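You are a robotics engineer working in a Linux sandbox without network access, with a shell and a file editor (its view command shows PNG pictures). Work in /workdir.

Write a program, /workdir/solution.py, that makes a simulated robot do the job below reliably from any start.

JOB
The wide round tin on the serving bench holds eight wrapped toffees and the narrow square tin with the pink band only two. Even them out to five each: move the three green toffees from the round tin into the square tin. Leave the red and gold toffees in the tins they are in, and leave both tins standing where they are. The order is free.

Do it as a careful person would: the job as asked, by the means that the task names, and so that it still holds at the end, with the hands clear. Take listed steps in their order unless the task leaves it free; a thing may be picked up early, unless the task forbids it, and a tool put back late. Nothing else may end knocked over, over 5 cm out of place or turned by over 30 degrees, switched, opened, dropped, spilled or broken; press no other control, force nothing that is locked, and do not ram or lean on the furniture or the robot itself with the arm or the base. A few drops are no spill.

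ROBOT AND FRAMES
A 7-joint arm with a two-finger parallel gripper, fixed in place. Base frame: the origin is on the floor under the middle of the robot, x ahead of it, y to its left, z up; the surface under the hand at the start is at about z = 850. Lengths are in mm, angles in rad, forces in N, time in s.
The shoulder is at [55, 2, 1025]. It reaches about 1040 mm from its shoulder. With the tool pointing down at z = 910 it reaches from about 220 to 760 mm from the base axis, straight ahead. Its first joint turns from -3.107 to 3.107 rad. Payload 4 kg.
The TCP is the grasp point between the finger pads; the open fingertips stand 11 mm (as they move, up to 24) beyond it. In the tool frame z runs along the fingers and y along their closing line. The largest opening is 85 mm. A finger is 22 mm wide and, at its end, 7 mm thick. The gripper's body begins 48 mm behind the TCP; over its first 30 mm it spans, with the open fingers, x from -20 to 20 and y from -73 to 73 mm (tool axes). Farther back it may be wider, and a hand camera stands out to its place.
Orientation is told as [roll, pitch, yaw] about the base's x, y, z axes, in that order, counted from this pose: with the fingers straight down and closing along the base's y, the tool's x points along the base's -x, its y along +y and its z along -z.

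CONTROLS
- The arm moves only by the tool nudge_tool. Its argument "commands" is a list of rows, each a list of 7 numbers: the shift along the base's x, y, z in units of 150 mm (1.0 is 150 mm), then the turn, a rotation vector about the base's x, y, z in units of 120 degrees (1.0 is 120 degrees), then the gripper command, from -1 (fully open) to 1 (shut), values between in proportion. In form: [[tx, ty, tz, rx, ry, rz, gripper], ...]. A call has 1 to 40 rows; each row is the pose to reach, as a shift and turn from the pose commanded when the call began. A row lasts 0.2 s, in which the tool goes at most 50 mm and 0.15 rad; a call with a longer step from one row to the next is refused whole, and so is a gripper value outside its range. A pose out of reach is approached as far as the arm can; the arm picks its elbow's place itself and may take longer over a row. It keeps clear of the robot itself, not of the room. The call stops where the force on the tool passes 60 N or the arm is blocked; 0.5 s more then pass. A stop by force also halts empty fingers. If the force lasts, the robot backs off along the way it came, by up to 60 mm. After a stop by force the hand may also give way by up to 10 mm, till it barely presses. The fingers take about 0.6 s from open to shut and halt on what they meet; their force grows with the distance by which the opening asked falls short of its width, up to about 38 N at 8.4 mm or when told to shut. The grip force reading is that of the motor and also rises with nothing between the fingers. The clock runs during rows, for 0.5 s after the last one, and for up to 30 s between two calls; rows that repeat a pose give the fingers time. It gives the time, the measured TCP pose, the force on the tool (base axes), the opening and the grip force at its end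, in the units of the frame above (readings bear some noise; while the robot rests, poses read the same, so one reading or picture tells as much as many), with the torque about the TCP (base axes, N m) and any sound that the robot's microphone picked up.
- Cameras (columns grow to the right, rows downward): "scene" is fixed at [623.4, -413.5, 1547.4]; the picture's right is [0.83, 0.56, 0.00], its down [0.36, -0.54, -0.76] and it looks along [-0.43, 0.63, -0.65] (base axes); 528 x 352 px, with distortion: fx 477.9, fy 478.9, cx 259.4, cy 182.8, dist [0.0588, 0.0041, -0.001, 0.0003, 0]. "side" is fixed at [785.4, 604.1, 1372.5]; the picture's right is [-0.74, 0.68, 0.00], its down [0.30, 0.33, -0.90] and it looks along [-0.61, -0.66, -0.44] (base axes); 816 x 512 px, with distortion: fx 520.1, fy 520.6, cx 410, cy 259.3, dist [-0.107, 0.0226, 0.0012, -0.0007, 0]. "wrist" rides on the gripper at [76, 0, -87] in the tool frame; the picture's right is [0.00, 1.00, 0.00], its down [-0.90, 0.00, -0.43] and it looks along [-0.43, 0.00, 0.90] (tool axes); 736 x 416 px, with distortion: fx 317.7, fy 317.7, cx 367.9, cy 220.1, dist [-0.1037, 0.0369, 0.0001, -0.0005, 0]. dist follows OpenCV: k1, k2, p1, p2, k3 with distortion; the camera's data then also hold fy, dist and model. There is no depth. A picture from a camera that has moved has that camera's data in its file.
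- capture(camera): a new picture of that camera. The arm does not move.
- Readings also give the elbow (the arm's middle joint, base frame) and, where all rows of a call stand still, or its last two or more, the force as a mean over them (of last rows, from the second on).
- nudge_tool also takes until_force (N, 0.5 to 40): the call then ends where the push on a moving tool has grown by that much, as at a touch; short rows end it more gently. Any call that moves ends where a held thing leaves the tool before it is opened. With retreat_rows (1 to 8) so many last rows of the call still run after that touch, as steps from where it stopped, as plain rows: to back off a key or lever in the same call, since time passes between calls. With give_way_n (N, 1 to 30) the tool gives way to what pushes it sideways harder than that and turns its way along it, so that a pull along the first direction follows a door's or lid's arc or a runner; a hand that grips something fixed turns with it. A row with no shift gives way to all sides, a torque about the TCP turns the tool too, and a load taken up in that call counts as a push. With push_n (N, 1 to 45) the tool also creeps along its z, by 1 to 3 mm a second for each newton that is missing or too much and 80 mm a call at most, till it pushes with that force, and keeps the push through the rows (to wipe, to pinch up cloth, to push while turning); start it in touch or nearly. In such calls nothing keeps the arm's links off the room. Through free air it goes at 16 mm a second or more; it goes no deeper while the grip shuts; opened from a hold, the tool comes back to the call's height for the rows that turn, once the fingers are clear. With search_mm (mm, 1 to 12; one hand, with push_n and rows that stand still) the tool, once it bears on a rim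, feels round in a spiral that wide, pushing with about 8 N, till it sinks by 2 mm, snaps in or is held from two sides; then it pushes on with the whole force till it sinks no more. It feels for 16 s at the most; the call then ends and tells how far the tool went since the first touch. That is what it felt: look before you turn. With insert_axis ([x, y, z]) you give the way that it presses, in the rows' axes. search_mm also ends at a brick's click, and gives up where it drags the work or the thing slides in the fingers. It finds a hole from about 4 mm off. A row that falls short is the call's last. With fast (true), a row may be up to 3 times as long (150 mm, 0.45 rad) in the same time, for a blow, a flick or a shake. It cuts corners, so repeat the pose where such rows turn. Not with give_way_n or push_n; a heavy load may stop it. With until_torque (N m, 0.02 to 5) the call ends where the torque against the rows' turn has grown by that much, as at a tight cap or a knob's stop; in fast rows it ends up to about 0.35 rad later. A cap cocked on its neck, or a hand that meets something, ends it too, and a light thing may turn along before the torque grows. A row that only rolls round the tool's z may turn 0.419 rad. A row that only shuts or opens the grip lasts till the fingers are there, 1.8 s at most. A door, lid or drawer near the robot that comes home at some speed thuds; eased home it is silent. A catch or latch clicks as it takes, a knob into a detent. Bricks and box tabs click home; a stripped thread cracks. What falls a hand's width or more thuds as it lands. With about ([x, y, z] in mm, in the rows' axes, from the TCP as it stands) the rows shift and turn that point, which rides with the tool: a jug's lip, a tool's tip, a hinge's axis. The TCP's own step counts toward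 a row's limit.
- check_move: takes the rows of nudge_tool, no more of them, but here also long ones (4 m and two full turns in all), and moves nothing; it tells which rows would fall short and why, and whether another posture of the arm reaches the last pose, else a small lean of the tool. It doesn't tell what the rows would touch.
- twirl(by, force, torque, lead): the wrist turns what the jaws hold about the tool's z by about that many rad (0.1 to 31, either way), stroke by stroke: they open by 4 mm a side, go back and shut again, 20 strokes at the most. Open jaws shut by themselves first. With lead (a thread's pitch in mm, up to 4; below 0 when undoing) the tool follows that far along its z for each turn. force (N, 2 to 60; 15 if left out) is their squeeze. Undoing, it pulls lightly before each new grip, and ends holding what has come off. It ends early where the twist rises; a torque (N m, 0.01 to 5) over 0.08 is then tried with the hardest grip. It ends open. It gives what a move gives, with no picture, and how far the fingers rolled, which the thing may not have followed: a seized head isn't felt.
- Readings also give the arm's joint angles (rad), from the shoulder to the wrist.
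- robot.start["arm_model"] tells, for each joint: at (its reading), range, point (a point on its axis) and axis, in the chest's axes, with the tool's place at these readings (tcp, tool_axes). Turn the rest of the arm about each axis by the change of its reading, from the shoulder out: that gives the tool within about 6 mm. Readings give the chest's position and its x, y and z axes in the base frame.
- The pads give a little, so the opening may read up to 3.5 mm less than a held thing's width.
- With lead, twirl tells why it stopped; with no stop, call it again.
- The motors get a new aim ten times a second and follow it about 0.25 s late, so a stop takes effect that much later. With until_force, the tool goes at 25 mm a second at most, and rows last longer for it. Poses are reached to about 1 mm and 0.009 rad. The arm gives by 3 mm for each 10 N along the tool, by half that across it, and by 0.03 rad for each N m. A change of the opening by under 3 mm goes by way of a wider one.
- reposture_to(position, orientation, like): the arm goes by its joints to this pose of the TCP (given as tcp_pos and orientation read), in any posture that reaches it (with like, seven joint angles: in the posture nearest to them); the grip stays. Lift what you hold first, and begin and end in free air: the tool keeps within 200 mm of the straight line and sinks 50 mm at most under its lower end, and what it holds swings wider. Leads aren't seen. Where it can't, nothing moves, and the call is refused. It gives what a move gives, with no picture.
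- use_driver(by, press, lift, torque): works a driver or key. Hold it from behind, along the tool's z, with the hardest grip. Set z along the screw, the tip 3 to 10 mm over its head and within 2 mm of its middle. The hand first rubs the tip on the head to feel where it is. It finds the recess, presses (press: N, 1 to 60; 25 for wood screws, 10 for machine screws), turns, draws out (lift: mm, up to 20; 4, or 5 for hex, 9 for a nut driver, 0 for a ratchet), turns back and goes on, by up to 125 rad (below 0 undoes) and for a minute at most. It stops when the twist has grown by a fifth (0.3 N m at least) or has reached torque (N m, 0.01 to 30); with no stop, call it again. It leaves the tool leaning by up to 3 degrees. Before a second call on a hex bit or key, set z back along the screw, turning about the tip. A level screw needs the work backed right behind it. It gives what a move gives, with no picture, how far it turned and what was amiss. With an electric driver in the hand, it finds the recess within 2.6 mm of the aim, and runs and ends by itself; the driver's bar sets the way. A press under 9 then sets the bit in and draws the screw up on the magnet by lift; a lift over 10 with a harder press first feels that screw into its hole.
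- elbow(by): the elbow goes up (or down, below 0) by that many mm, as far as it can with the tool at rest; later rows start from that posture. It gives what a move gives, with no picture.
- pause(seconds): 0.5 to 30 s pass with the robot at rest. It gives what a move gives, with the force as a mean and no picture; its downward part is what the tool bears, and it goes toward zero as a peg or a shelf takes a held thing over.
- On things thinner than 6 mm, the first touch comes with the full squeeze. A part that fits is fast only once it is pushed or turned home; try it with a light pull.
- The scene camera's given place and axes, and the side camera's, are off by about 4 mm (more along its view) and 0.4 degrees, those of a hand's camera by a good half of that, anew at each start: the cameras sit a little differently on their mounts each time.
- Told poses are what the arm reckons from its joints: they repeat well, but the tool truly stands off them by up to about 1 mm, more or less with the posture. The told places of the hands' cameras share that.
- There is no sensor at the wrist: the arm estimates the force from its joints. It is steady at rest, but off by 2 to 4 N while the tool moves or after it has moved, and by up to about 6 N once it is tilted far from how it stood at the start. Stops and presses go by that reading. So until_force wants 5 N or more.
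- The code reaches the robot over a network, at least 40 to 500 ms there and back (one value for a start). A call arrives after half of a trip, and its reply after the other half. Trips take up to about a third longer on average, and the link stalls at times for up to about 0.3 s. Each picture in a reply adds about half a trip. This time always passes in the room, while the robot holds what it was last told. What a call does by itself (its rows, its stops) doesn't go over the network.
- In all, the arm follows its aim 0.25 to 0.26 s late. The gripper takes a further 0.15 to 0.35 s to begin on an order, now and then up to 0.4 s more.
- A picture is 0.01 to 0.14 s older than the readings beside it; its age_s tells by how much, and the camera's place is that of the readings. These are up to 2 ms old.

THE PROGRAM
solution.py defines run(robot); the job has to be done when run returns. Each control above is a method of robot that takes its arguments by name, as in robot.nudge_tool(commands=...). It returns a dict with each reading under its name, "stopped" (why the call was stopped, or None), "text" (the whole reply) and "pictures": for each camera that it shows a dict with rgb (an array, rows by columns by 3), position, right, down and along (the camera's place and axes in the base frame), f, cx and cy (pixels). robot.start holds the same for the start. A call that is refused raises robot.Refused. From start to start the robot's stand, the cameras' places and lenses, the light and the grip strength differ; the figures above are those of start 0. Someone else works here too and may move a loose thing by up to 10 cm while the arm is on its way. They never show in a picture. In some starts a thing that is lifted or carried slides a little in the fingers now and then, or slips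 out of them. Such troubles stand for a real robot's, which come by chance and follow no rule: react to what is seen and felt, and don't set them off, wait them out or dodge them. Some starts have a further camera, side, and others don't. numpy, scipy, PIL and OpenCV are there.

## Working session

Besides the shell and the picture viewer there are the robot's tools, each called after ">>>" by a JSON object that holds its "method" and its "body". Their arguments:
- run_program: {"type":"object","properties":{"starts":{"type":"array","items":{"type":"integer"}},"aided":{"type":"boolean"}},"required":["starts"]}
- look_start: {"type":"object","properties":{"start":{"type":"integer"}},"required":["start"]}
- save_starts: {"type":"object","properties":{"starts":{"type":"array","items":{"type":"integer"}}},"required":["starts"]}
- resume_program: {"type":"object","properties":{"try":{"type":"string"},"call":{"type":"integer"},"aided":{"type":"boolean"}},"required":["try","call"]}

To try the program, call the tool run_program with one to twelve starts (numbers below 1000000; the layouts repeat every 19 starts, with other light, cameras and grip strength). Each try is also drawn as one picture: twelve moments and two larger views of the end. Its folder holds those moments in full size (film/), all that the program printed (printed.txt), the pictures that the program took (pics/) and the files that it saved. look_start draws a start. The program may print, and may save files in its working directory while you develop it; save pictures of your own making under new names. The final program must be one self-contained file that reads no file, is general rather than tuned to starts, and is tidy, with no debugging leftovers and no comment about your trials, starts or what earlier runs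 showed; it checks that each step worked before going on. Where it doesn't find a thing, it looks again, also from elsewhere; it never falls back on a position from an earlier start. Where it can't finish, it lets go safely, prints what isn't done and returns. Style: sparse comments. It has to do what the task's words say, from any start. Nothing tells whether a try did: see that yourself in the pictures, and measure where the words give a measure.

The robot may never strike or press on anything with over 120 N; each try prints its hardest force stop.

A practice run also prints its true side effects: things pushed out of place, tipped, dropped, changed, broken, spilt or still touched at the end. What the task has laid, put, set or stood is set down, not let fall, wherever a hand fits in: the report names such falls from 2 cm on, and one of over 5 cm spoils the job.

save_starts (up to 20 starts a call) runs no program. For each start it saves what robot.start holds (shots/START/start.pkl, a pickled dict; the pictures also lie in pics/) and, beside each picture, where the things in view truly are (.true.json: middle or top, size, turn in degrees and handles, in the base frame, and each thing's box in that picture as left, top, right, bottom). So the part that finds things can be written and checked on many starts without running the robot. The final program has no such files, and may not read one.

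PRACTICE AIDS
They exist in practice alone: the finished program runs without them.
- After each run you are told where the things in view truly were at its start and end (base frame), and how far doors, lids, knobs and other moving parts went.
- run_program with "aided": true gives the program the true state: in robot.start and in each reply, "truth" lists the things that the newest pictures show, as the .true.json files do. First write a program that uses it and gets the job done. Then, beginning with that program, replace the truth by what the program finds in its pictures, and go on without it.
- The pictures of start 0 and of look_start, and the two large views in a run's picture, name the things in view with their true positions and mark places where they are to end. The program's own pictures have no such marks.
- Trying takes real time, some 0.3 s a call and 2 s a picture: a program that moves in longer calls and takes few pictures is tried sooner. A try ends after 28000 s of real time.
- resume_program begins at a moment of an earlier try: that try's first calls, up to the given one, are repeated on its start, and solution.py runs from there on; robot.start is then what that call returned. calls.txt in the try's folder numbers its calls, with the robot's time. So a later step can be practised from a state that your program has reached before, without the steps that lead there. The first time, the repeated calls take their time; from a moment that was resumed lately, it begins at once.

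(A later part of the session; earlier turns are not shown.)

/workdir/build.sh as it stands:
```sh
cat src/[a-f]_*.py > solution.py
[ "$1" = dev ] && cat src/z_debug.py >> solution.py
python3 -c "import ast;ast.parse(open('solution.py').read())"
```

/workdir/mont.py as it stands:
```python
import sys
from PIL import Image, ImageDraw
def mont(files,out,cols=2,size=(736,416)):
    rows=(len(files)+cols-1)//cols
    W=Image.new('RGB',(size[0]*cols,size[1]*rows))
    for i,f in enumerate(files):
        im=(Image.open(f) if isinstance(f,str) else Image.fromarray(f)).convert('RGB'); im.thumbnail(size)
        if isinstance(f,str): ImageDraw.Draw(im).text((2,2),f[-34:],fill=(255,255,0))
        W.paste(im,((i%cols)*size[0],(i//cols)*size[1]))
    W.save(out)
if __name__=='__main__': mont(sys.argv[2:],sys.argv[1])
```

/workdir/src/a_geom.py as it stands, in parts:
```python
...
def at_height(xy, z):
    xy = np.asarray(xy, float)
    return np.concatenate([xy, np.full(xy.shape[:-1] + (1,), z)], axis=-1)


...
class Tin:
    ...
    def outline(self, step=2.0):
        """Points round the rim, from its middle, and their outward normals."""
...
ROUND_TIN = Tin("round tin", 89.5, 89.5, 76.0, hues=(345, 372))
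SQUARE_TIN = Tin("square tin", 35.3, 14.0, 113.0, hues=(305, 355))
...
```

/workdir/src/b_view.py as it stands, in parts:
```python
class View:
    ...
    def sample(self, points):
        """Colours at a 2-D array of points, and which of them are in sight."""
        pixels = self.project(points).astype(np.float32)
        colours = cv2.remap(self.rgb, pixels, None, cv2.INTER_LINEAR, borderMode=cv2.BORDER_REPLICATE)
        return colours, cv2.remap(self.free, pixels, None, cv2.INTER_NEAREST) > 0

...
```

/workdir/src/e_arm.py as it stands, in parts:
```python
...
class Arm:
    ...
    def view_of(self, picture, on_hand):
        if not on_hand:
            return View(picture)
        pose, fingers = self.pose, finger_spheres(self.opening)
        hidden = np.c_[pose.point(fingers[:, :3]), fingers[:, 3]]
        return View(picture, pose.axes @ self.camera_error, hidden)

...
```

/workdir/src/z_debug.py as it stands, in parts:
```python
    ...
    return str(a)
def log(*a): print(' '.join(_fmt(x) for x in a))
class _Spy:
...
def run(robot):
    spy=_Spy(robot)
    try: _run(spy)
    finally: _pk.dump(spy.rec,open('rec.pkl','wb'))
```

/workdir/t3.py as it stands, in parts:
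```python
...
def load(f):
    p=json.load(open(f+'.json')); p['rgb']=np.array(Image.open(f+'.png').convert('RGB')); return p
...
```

>>> {"method": "run_program", "body": {"starts": [0,1,2], "aided": true}}

```text
start 0: the program ran to its end; ended at 108 s after 77 calls; force stops 0; side effects: none; picture: runs/004_start0/film.png
truly, at the start (base frame, mm): wrapped toffee middle [448.0, 250.0, 860.0], turned 0.0 degrees; empty tea tin middle [420.0, 0.0, 906.0], turned 0.0 degrees; wrapped toffee middle [405.0, 276.0, 860.0], turned 0.0 degrees; wrapped toffee middle [405.0, 224.0, 860.0], turned 0.0 degrees; wrapped toffee middle [420.0, -16.0, 860.0], turned 0.0 degrees; wrapped toffee middle [420.0, 16.0, 860.0], turned 0.0 degrees; wrapped toffee middle [400.0, 187.0, 860.0], turned -9.0 degrees; tea bag middle [565.0, -65.0, 853.0]; tea bag middle [575.0, 10.0, 853.0]; wrapped toffee middle [363.0, 217.0, 860.0], turned -63.0 degrees; mug middle [630.0, -140.0, 897.0], turned -110.0 degrees; tin of toffees middle [420.0, 250.0, 888.0], turned 0.0 degrees; wrapped toffee middle [485.0, 264.0, 860.0], turned 111.0 degrees; mug middle [610.0, -270.0, 897.0], turned -60.0 degrees; wrapped toffee middle [376.0, 299.0, 860.0], turned -130.0 degrees; milk jug middle [730.0, 20.0, 900.0], turned -100.0 degrees
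truly, at the end (base frame, mm): wrapped toffee middle [428.0, -25.0, 872.0], turned -173.0 degrees; empty tea tin middle [420.0, 0.0, 906.0], turned 0.0 degrees; wrapped toffee middle [420.0, 2.0, 860.0], turned 2.0 degrees; wrapped toffee middle [397.0, 1.0, 860.0], turned 82.0 degrees; tin of toffees middle [420.0, 250.0, 888.0], turned 0.0 degrees; wrapped toffee middle [363.0, 217.0, 860.0], turned -63.0 degrees; wrapped toffee middle [376.0, 299.0, 860.0], turned -130.0 degrees; wrapped toffee middle [400.0, 187.0, 860.0], turned -9.0 degrees; wrapped toffee middle [420.0, 316.0, 860.0], turned -180.0 degrees; wrapped toffee middle [485.0, 264.0, 860.0], turned 111.0 degrees; coffee capsule middle [580.0, 390.0, 863.0], turned 25.0 degrees; cream candle button middle [620.0, 469.0, 887.0], slid to -0.0 (shut 0.0, open 2.0); coffee capsule middle [665.0, 390.0, 863.0], turned 25.0 degrees; tea bag middle [575.0, 10.0, 853.0]; battery candle middle [620.0, 480.0, 879.0], turned 0.0 degrees; sugar bowl middle [750.0, 170.0, 878.0], turned 0.0 degrees
truly, parts that move: cream candle button slides from 0 (shut) to 2 (open) mm: -0 at the start, -0 to -0 on the way, -0 at the end
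 #52 mv 78.2 [384.1, 249.8, 1098.5] [0.002, -0.002, -3.14] op 22.7 q7 -0.424  
   #53 pic wrist 17
measure round tin 0.91 0.70 [420.1 249.4] -0.00 847.93
round (([406.8 273.9] 0.00 0.59))
spot (([406.6 274.3] 0.00 0.59))
grasp (Pose([406.6 272.7 879.1] 3.14 0 -0.07) 27.00)
   #54 mv 80.2 [407.0, 262.2, 1023.5] [-0.073, -0.004, 3.135] op 26.9 q7 -0.33  
   #55 pic wrist 18
spot (([406.2 273.9] 0.00 0.55))
   #56 mv 82.8 [405.9, 269.8, 918.4] [-0.066, 0.003, -3.14] op 26.9 q7 -0.227  
   #57 pic wrist 19
spot (([407.  274.7] 0.00 0.53))
   #58 mv 84.5 [407.9, 272.1, 892.9] [-0.074, 0.002, -3.138] op 26.9 q7 -0.197  
   #59 mv 86.6 [406.8, 273.6, 878.5] [-0.074, 0.002, -3.138] op 26.9 q7 -0.176 stopped in row 8: the force on the tool changed by as much as was asked; the commanded pos 
touch -0.68
   #60 mv 87.4 [406.9, 272.8, 881.0] [-0.074, 0.002, -3.138] op 26.9 q7 -0.175  
   #61 mv 89.4 [407.0, 272.7, 881.2] [-0.074, 0.002, -3.138] op 15.4 q7 -0.176  
   #62 mv 91.1 [406.0, 262.7, 1023.0] [-0.074, 0.002, -3.138] op 15.4 q7 -0.316  
release Pose([438.   -1.1 951. ] 3.13 0.00 0.00)
   #63 mv 93.3 [438.6, -2.4, 1022.6] [0.007, -0.002, 3.132] op 14.7 q7 0.271  
   #64 pic wrist 20
hand 0.92
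measure square tin 0.70 0.73 [430.7  -0.1] -0.01 850.63
   #65 mv 94.7 [366.2, 0.9, 1050.7] [-0.004, -0.003, 3.14] op 14.7 q7 0.113  
   #66 pic wrist 21
measure square tin 0.86 0.99 [422.7  -1.2] -0.00 854.71
square (([429.  -23.7] 0.56 0.85) ([400.2  -0.3] 1.47 0.69))
release Pose([437.7  -1.3 951.1] 3.14 0.00 0.00)
   #67 mv 96.5 [438.5, -1.0, 1022.6] [0.002, 0.003, 3.133] op 14.7 q7 0.279  
   #68 pic wrist 22
hand 0.88
measure square tin 0.68 0.62 [426.4   2.5] -0.24 852.21
   #69 mv 97.6 [437.2, -1.7, 994.1] [0.0, 0.002, -3.142] op 14.7 q7 0.326  
   #70 mv 100.2 [437.4, -1.6, 950.5] [0.0, 0.002, -3.14] op 14.7 q7 0.379  
   #71 pic wrist 23
measure square tin 0.18 0.00 [430.4   2. ] -0.35 850.00
   #72 mv 102.3 [437.5, -1.5, 950.6] [0.0, 0.002, 3.135] op 22.1 q7 0.37  
   #73 mv 103.5 [437.8, -1.0, 1023.9] [0.0, 0.004, 3.135] op 22.1 q7 0.278  
   #74 mv 104.8 [358.2, -1.2, 1049.9] [-0.004, -0.005, -3.14] op 22.1 q7 0.099  
   #75 pic wrist 24
measure square tin 0.85 0.95 [422.7  -0.8] -0.01 854.49
square (([429.  -27.4] 0.14 0.88) ([420.   2.] 0.00 0.72) ([398.4   0.2] 1.40 0.62))
   #76 mv 107.7 [384.1, 249.9, 1099.4] [0.003, -0.003, -3.142] op 22.1 q7 -0.45  
   #77 pic wrist 25
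measure round tin 0.91 0.71 [420.1 248.8] -0.00 848.05
round ()
inside 3 delivered 3

start 1: the program ran to its end; ended at 119 s after 74 calls; force stops 0; side effects: none; picture: runs/004_start1/film.png
truly, at the start (base frame, mm): wrapped toffee middle [498.0, 250.0, 860.0], turned 0.0 degrees; empty tea tin middle [470.0, 0.0, 906.0], turned 0.0 degrees; wrapped toffee middle [455.0, 276.0, 860.0], turned 0.0 degrees; wrapped toffee middle [455.0, 224.0, 860.0], turned 0.0 degrees; wrapped toffee middle [470.0, 16.0, 860.0], turned 0.0 degrees; wrapped toffee middle [470.0, -16.0, 860.0], turned 0.0 degrees; wrapped toffee middle [450.0, 187.0, 860.0], turned -9.0 degrees; wrapped toffee middle [413.0, 217.0, 860.0], turned -63.0 degrees; tin of toffees middle [470.0, 250.0, 888.0], turned 0.0 degrees; tea bag middle [625.0, 10.0, 853.0]; tea bag middle [615.0, -65.0, 853.0]; wrapped toffee middle [426.0, 299.0, 860.0], turned -130.0 degrees; wrapped toffee middle [535.0, 264.0, 860.0], turned 111.0 degrees; mug middle [680.0, -140.0, 897.0], turned -110.0 degrees
truly, at the end (base frame, mm): wrapped toffee middle [454.0, 14.0, 866.0], turned -42.0 degrees; empty tea tin middle [470.0, 0.0, 906.0], turned 0.0 degrees; wrapped toffee middle [494.0, -3.0, 860.0], turned -103.0 degrees; wrapped toffee middle [454.0, -5.0, 860.0], turned 10.0 degrees; tin of toffees middle [470.0, 250.0, 888.0], turned 0.0 degrees; wrapped toffee middle [413.0, 217.0, 860.0], turned -63.0 degrees; wrapped toffee middle [426.0, 299.0, 860.0], turned -130.0 degrees; wrapped toffee middle [450.0, 187.0, 860.0], turned -9.0 degrees; wrapped toffee middle [470.0, 316.0, 860.0], turned 180.0 degrees; wrapped toffee middle [534.0, 263.0, 860.0], turned 111.0 degrees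; wrapped toffee middle [474.0, 24.0, 860.0], turned 7.0 degrees; coffee capsule middle [630.0, 390.0, 863.0], turned 25.0 degrees; coffee capsule middle [715.0, 390.0, 863.0], turned 25.0 degrees; tea bag middle [625.0, 10.0, 853.0]; battery candle middle [670.0, 480.0, 879.0], turned 0.0 degrees; sugar bowl middle [800.0, 170.0, 878.0], turned 0.0 degrees
truly, parts that move: cream candle button slides from 0 (shut) to 2 (open) mm: -0 at the start, -0 to -0 on the way, -0 at the end
   #48 pic wrist 15
measure square tin 0.22 0.00 [481.4   3.4] -0.35 850.00
   #49 mv 82.4 [487.6, -0.1, 951.2] [0.004, 0.002, 3.133] op 22.1 q7 -0.689  
   #50 mv 83.8 [486.7, 0.3, 1023.3] [0.002, 0.004, 3.133] op 22.1 q7 -0.613  
   #51 mv 85.3 [408.4, -0.5, 1050.9] [-0.002, -0.005, -3.142] op 22.1 q7 -0.585  
   #52 pic wrist 16
measure square tin 0.92 0.98 [472.2   0. ] -0.00 853.38
square (([454.5  -2.1] 0.21 0.82) ([495.9  -3.9] 1.33 0.70))
   #53 mv 88.4 [433.3, 251.2, 1098.7] [-0.002, 0.0, 3.14] op 22.1 q7 -1.026  
   #54 pic wrist 17
measure round tin 0.92 0.72 [469.4 250.2] 0.00 847.80
round (([499.3 249.5] 0.00 0.74))
spot (([499.1 249.9] 0.00 0.74))
grasp (Pose([499.1 249.9 877.8] -3.14 0 0) 27.00)
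   #55 mv 91.2 [499.6, 249.0, 1023.0] [-0.002, -0.002, 3.142] op 27.3 q7 -0.997  
   #56 pic wrist 18
spot (([499.3 249.5] 0.00 0.68))
   #57 mv 94.3 [498.5, 249.6, 917.6] [-0.002, 0.0, 3.14] op 27.3 q7 -1.091  
   #58 pic wrist 19
spot (([499.5 249.1] 0.00 0.61))
   #59 mv 96.4 [499.1, 249.3, 891.7] [0.005, 0.002, 3.14] op 27.3 q7 -1.119  
   #60 mv 98.7 [499.9, 249.2, 877.8] [0.0, 0.001, -3.136] op 27.3 q7 -1.126 stopped in row 8: the force on the tool changed by as much as was asked; the commanded pos 
touch 0.03
   #61 mv 99.7 [499.8, 249.1, 880.0] [0.0, 0.001, -3.136] op 27.3 q7 -1.126  
   #62 mv 101.6 [499.8, 249.1, 880.1] [0.0, 0.003, -3.136] op 15.1 q7 -1.126  
   #63 mv 103.5 [499.3, 248.6, 1023.6] [0.0, 0.003, -3.136] op 15.1 q7 -1.0  
release Pose([480.2  -0.  950.1] -3.14 0.00 0.00)
   #64 mv 105.9 [480.4, 0.5, 1022.5] [0.0, -0.001, 3.14] op 15.1 q7 -0.593  
   #65 pic wrist 20
hand 0.99
measure square tin 0.83 0.95 [473.3   0.2] -0.00 854.58
   #66 mv 107.5 [480.2, 0.0, 992.7] [0.0, -0.001, 3.14] op 14.7 q7 -0.625  
   #67 mv 110.2 [480.3, -0.0, 950.6] [0.0, -0.001, 3.14] op 14.7 q7 -0.663  
   #68 pic wrist 21
measure square tin 0.40 0.00 [481.4   3.2] -0.35 850.00
   #69 mv 112.7 [480.3, -0.0, 950.7] [0.0, -0.001, 3.131] op 22.1 q7 -0.67  
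   #70 mv 114.1 [480.2, 0.4, 1023.2] [0.0, 0.0, 3.131] op 22.1 q7 -0.592  
   #71 mv 115.5 [408.3, 0.1, 1050.7] [0.002, 0.001, -3.138] op 22.1 q7 -0.552  
   #72 pic wrist 22
measure square tin 0.93 1.00 [472.2   0.1] -0.00 853.29
square (([454.5  14.2] 2.30 0.85) ([455.1  -5. ] 0.14 0.77) ([495.9  -3.8] 1.33 0.70))
   #73 mv 118.9 [433.4, 249.9, 1098.8] [0.002, -0.002, 3.14] op 22.1 q7 -1.016  
   #74 pic wrist 23
measure round tin 0.93 0.77 [469.2 250.2] -0.00 848.01
round ()
inside 3 delivered 3

start 2: the program ran to its end; ended at 175 s after 92 calls; force stops 0; side effects: none; picture: runs/004_start2/film.png
truly, at the start (base frame, mm): wrapped toffee middle [448.0, 300.0, 860.0], turned 0.0 degrees; empty tea tin middle [420.0, 50.0, 906.0], turned 0.0 degrees; wrapped toffee middle [405.0, 326.0, 860.0], turned 0.0 degrees; wrapped toffee middle [405.0, 274.0, 860.0], turned 0.0 degrees; wrapped toffee middle [376.0, 349.0, 860.0], turned -130.0 degrees; wrapped toffee middle [363.0, 267.0, 860.0], turned -63.0 degrees; tin of toffees middle [420.0, 300.0, 888.0], turned 0.0 degrees; wrapped toffee middle [420.0, 366.0, 860.0], turned 180.0 degrees; wrapped toffee middle [400.0, 237.0, 860.0], turned -9.0 degrees; wrapped toffee middle [485.0, 314.0, 860.0], turned 111.0 degrees
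truly, at the end (base frame, mm): wrapped toffee middle [435.0, 40.0, 861.0], turned -12.0 degrees; empty tea tin middle [420.0, 50.0, 906.0], turned 0.0 degrees; wrapped toffee middle [416.0, 59.0, 867.0], turned -35.0 degrees; wrapped toffee middle [403.0, 49.0, 860.0], turned 114.0 degrees; coffee capsule middle [580.0, 440.0, 863.0], turned 25.0 degrees; wrapped toffee middle [485.0, 314.0, 860.0], turned 111.0 degrees; wrapped toffee middle [420.0, 366.0, 860.0], turned -180.0 degrees; tin of toffees middle [420.0, 300.0, 888.0], turned 0.0 degrees; cream candle button middle [620.0, 519.0, 887.0], slid to -0.0 (shut 0.0, open 2.0); coffee capsule middle [665.0, 440.0, 863.0], turned 25.0 degrees; wrapped toffee middle [376.0, 349.0, 860.0], turned -130.0 degrees; battery candle middle [620.0, 530.0, 879.0], turned 0.0 degrees; wine glass middle [790.0, 360.0, 952.0], turned 0.0 degrees; wrapped toffee middle [400.0, 237.0, 860.0], turned -9.0 degrees; wrapped toffee middle [363.0, 267.0, 860.0], turned -63.0 degrees; sugar bowl middle [750.0, 220.0, 878.0], turned 0.0 degrees
truly, parts that move: cream candle button slides from 0 (shut) to 2 (open) mm: -0 at the start, -0 to -0 on the way, -0 at the end; top serving bench drawer slides from 0 (shut) to 638 (open) mm: 0 at the start, 0 to 0 on the way, 0 at the end; white lantern door turns from 0 (shut) to 120 (open) degrees: 0 at the start, 0 to 0 on the way, 0 at the end
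ed by as much as was asked; the commanded pos 
touch 0.03
   #60 mv 113.2 [450.5, 300.7, 880.1] [-0.004, 0.002, -3.14] op 26.8 q7 -0.531  
   #61 mv 115.5 [450.4, 300.7, 880.2] [-0.004, 0.002, -3.14] op 15.1 q7 -0.529  
   #62 mv 117.8 [450.4, 299.8, 1023.6] [-0.004, 0.002, -3.14] op 15.1 q7 -0.569  
release Pose([439.   50.9 951.1] -3.14 0.00 0.00)
   #63 mv 120.4 [438.3, 50.5, 1022.6] [0.005, -0.002, -3.138] op 15.1 q7 -0.059  
   #64 pic wrist 20
hand 1.00
measure square tin 0.73 0.83 [432.6  51.3] -0.01 853.83
   #65 mv 122.7 [369.0, 51.8, 1050.7] [-0.004, 0.0, -3.14] op 15.1 q7 -0.147  
   #66 pic wrist 21
measure square tin 0.90 1.00 [424.4  51. ] 0.01 856.18
square (([412.1  56.7] 0.00 0.88))
release Pose([439.4  51.1 951.1] -3.13 0.00 0.00)
   #67 mv 125.4 [440.1, 50.5, 1022.8] [0.0, 0.002, -3.131] op 15.1 q7 -0.045  
   #68 pic wrist 22
hand 1.00
measure square tin 0.72 0.96 [425.   51.2] 0.00 855.70
   #69 mv 127.4 [438.2, 51.2, 992.6] [0.0, -0.002, -3.138] op 14.8 q7 -0.03  
   #70 mv 130.4 [439.4, 51.4, 951.9] [-0.003, 0.005, -3.129] op 14.8 q7 0.005  
   #71 pic wrist 23
measure square tin 0.22 0.00 [433.6  54.2] -0.44 850.00
   #72 mv 133.2 [439.5, 51.5, 952.2] [0.0, -0.002, -3.129] op 22.0 q7 0.0  
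   #73 mv 134.9 [439.6, 51.0, 1023.1] [0.0, 0.002, -3.131] op 22.0 q7 -0.037  
   #74 mv 136.7 [360.7, 51.1, 1049.9] [-0.002, 0.003, -3.14] op 22.0 q7 -0.159  
   #75 pic wrist 24
measure square tin 0.89 1.00 [424.1  51. ] -0.01 855.94
square (([408.2  53.7] 1.61 0.86) ([432.2  45.9] 2.37 0.64))
   #76 mv 140.5 [384.5, 301.6, 1099.6] [0.002, 0.002, -3.14] op 22.0 q7 -0.717  
   #77 pic wrist 25
measure round tin 0.90 0.64 [420.7 301.3] 0.00 848.28
round ()
   #78 mv 143.6 [396.5, 175.1, 1133.1] [0.003, -0.004, 3.135] op 22.0 q7 -0.454  
   #79 pic wrist 26
   #80 mv 147.3 [527.2, 176.6, 1133.3] [0.0, 0.0, -3.138] op 22.0 q7 -0.291  
   #81 pic wrist 27
   #82 mv 151.3 [295.8, 176.1, 1132.2] [0.0, 0.002, -3.138] op 22.0 q7 -0.641  
   #83 pic wrist 28
   #84 mv 155.6 [396.4, -64.2, 1133.2] [-0.001, -0.002, 3.136] op 22.0 q7 0.23  
   #85 pic wrist 29
   #86 mv 161.4 [396.3, 456.8, 1133.2] [0.002, -0.002, -3.138] op 22.0 q7 -0.883  
   #87 pic wrist 30
   #88 mv 167.1 [526.7, -64.4, 1132.5] [-0.002, 0.0, 3.138] op 22.0 q7 0.26  
   #89 pic wrist 31
   #90 mv 173.0 [525.6, 382.0, 1132.1] [0.0, 0.001, -3.138] op 22.0 q7 -0.681  
   #91 mv 174.2 [525.5, 385.4, 1131.7] [-0.005, 0.009, -3.138] op 22.0 q7 -0.684  
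   #92 pic wrist 32
inside 2 delivered 3
```

```bash
cd /workdir; python3 - <<'E'
s=open('src/z_debug.py').read()
s=s.replace("def log(*a): print(' '.join(_fmt(x) for x in a))","_lf=[]\ndef log(*a): _lf.append(' '.join(_fmt(x) for x in a))")
s=s.replace("print('   ","log('   ").replace("    finally: _pk.dump(spy.rec,open('rec.pkl','wb'))","    finally: _pk.dump(spy.rec,open('rec.pkl','wb')); open('log.txt','w').write('\\n'.join(_lf)+'\\n')")
open('src/z_debug.py','w').write(s)
E
grep -h -E "calibrate|measure round" runs/004_start*/printed.txt | head -24
cat > dev.py <<'E'
import pickle,glob,json,time
exec(''.join(open(f).read() for f in sorted(glob.glob('src/[a-f]_*.py'))))
np.set_printoptions(precision=1, suppress=True, legacy='1.25')
def _fmt(a):
    if isinstance(a,(float,np.floating)): return '%.2f'%a
    if isinstance(a,(list,tuple)): return '('+' '.join(_fmt(x) for x in a)+')'
    if isinstance(a,Pose): return 'Pose'+_fmt([a.position,a.yaw,a.pitch,a.roll])
    return str(a)
def pr(*a): print(' '.join(_fmt(x) for x in a))
def log(*a): pass
def rec(run): return pickle.load(open(f'runs/{run}/rec.pkl','rb'))
def armof(r,err=None):
    class R: start=r['reading']
    a=Arm(R); a.camera_error=r['err'] if err is None else err; return a
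def view(r,err=None): return armof(r,err).view_of(r['pic'],r['cam']=='wrist')
def tins(r): return [replace(t,xy=a[0],yaw=a[1]) for t,a in zip((ROUND_TIN,SQUARE_TIN),r['tins'])]
from mont import mont
E
python3 - <<'E'
exec(open('dev.py').read())
ims=[]
for run in('004_start0','004_start1','004_start2'):
    R=rec(run); i=24 if run!='004_start1' else 22
    ims+= [cv2.resize(R[i+1]['pic']['rgb'][0:260,238:498],(490,490),interpolation=cv2.INTER_CUBIC), cv2.resize(R[i]['pic']['rgb'][0:190,273:463],(490,490),interpolation=cv2.INTER_CUBIC),cv2.resize(R[i-2]['pic']['rgb'][90:350,238:498],(490,490),interpolation=cv2.INTER_CUBIC)]
mont(ims,'/tmp/a.png',3,(490,490))
E
```

```text
measure round tin 0.91 0.76 [417.1 248.9] -0.00 838.35
measure round tin 0.86 0.72 [419.4 250.2] 0.00 840.58
measure round tin 0.91 0.68 [417.2 248.9] -0.00 838.07
measure round tin 0.91 0.73 [420.2 245.4] 0.00 840.33
calibrate [420.3 248.2   2.7  -0.1] 0.75
measure round tin 0.91 0.69 [420.1 249.1] 0.00 847.74
measure round tin 0.91 0.68 [420.1 249.2] 0.00 848.12
measure round tin 0.91 0.70 [420.1 249.4] -0.00 847.93
measure round tin 0.91 0.71 [420.1 248.8] -0.00 848.05
measure round tin 0.93 0.83 [464.4 249.6] -0.00 846.89
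measure round tin 0.90 0.71 [467.5 253.9] -0.00 848.31
measure round tin 0.92 0.69 [464. 250.] -0.00 845.17
measure round tin 0.91 0.81 [469.4 245. ] 0.00 847.95
calibrate [469.8 249.9   5.1  -0.4] 0.76
measure round tin 0.92 0.74 [469.4 250.5] -0.00 848.08
measure round tin 0.92 0.77 [469.1 250.3] 0.00 847.82
measure round tin 0.92 0.72 [469.4 250.2] 0.00 847.80
measure round tin 0.93 0.77 [469.2 250.2] -0.00 848.01
measure round tin 0.90 0.66 [421.6 297.9] -0.00 846.95
measure round tin 0.88 0.68 [418.3 298.2] -0.00 850.17
measure round tin 0.90 0.65 [421.4 298. ] 0.00 846.65
measure round tin 0.91 0.68 [425.  300.3] 0.00 848.87
calibrate [421.1 300.5  -0.9  -3.2] 0.69
measure round tin 0.89 0.64 [420.7 301.2] -0.00 848.32
```

View /tmp/a.png

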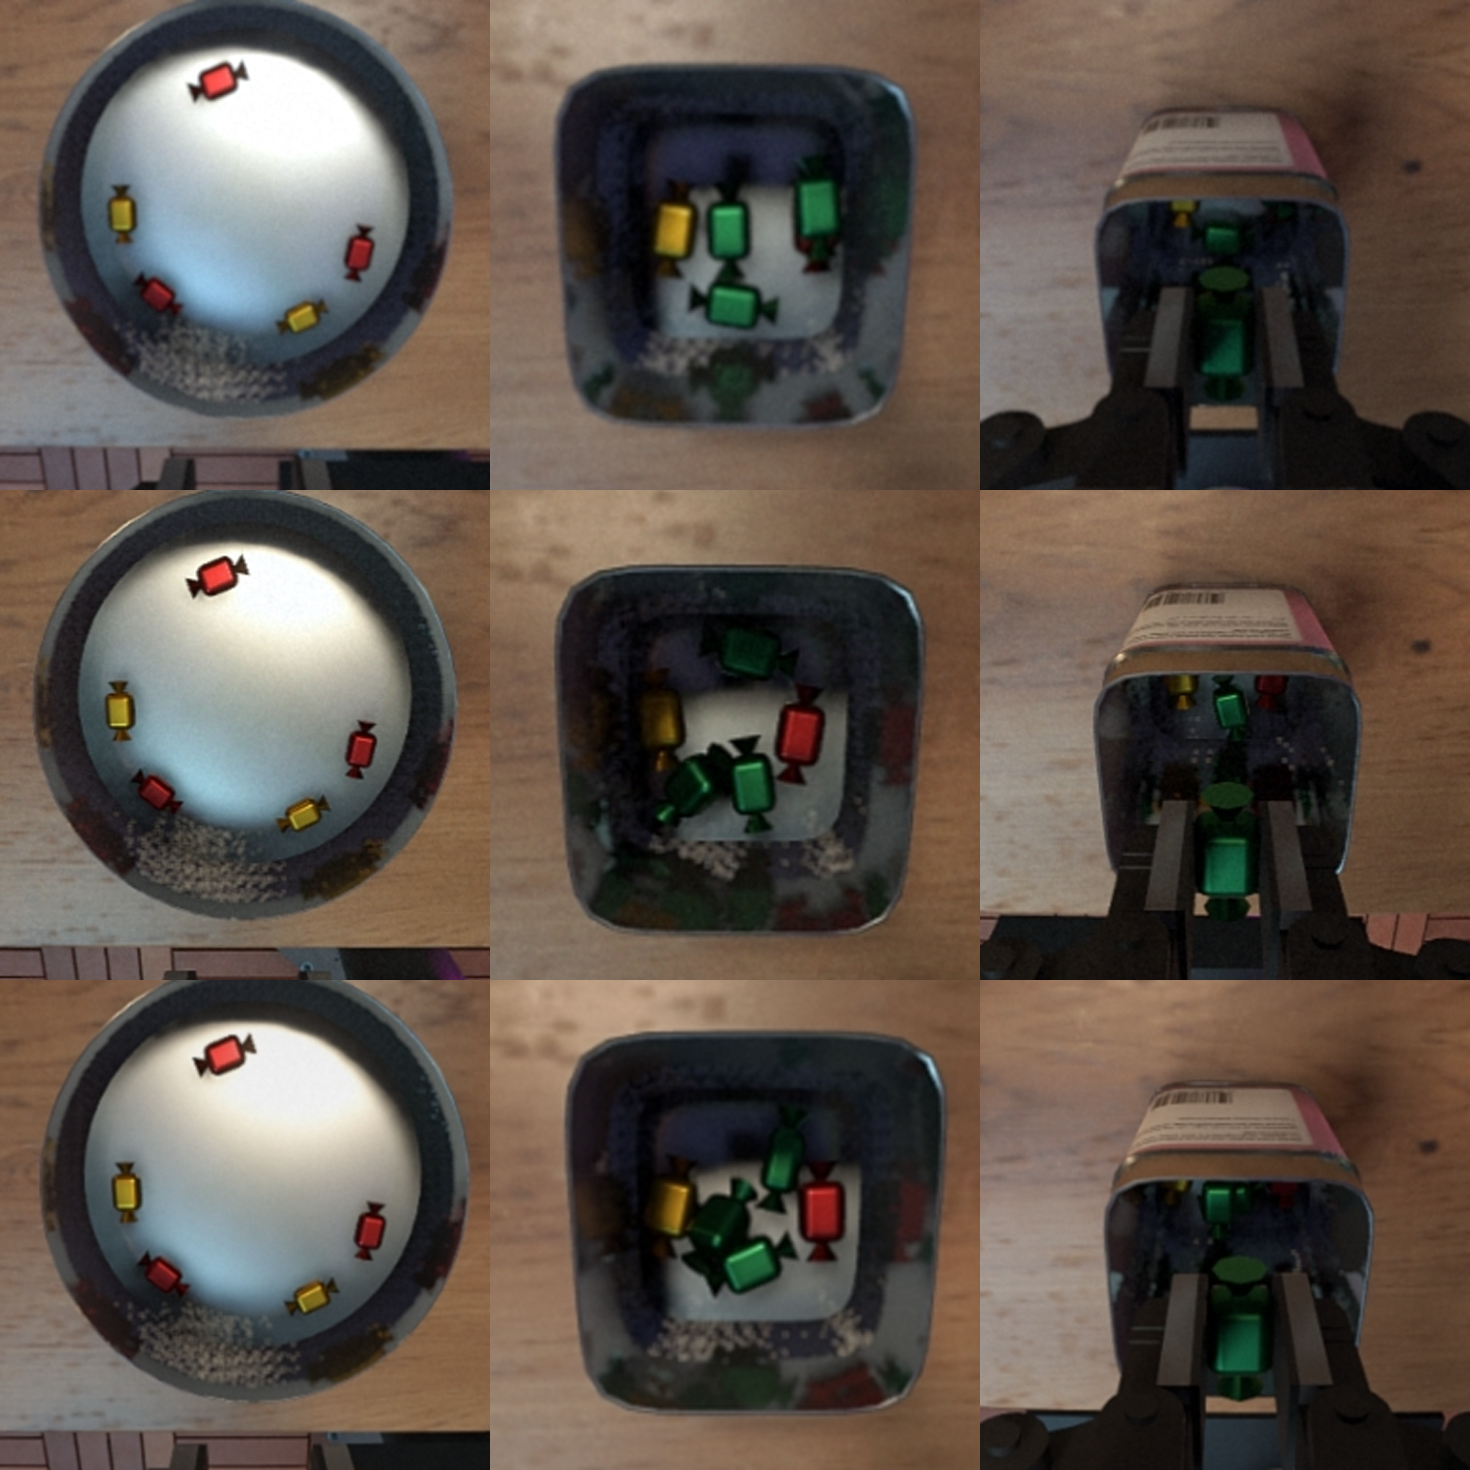

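```bash
cd /workdir; python3 - <<'E'
exec(open('dev.py').read())
ims=[]
for run,off in(('004_start0',[420,0]),('004_start1',[470,0]),('004_start2',[420,50])):
    R=rec(run)
    for i,k in((1,0),(2,0),(3,0),(4,1)):
        v=view(R[i],R[-1]['err']); t=replace((ROUND_TIN,SQUARE_TIN)[k],xy=np.array(off,float)+[0,250*(1-k)])
        p,n=t.outline(0.4 if k==0 else 0.18); o=np.arange(-8,8,0.2)
        c,s=v.sample(at_height(t.xy+p[None]+o[:,None,None]*n[None],t.top)); c=np.clip(c*1.6,0,255).astype(np.uint8); c[40,::8]=(255,255,0); ims.append(np.ascontiguousarray(c[:,:1410]))
mont(ims,'/tmp/a.png',1,(1410,84))
E
```

```text
(no output)
```

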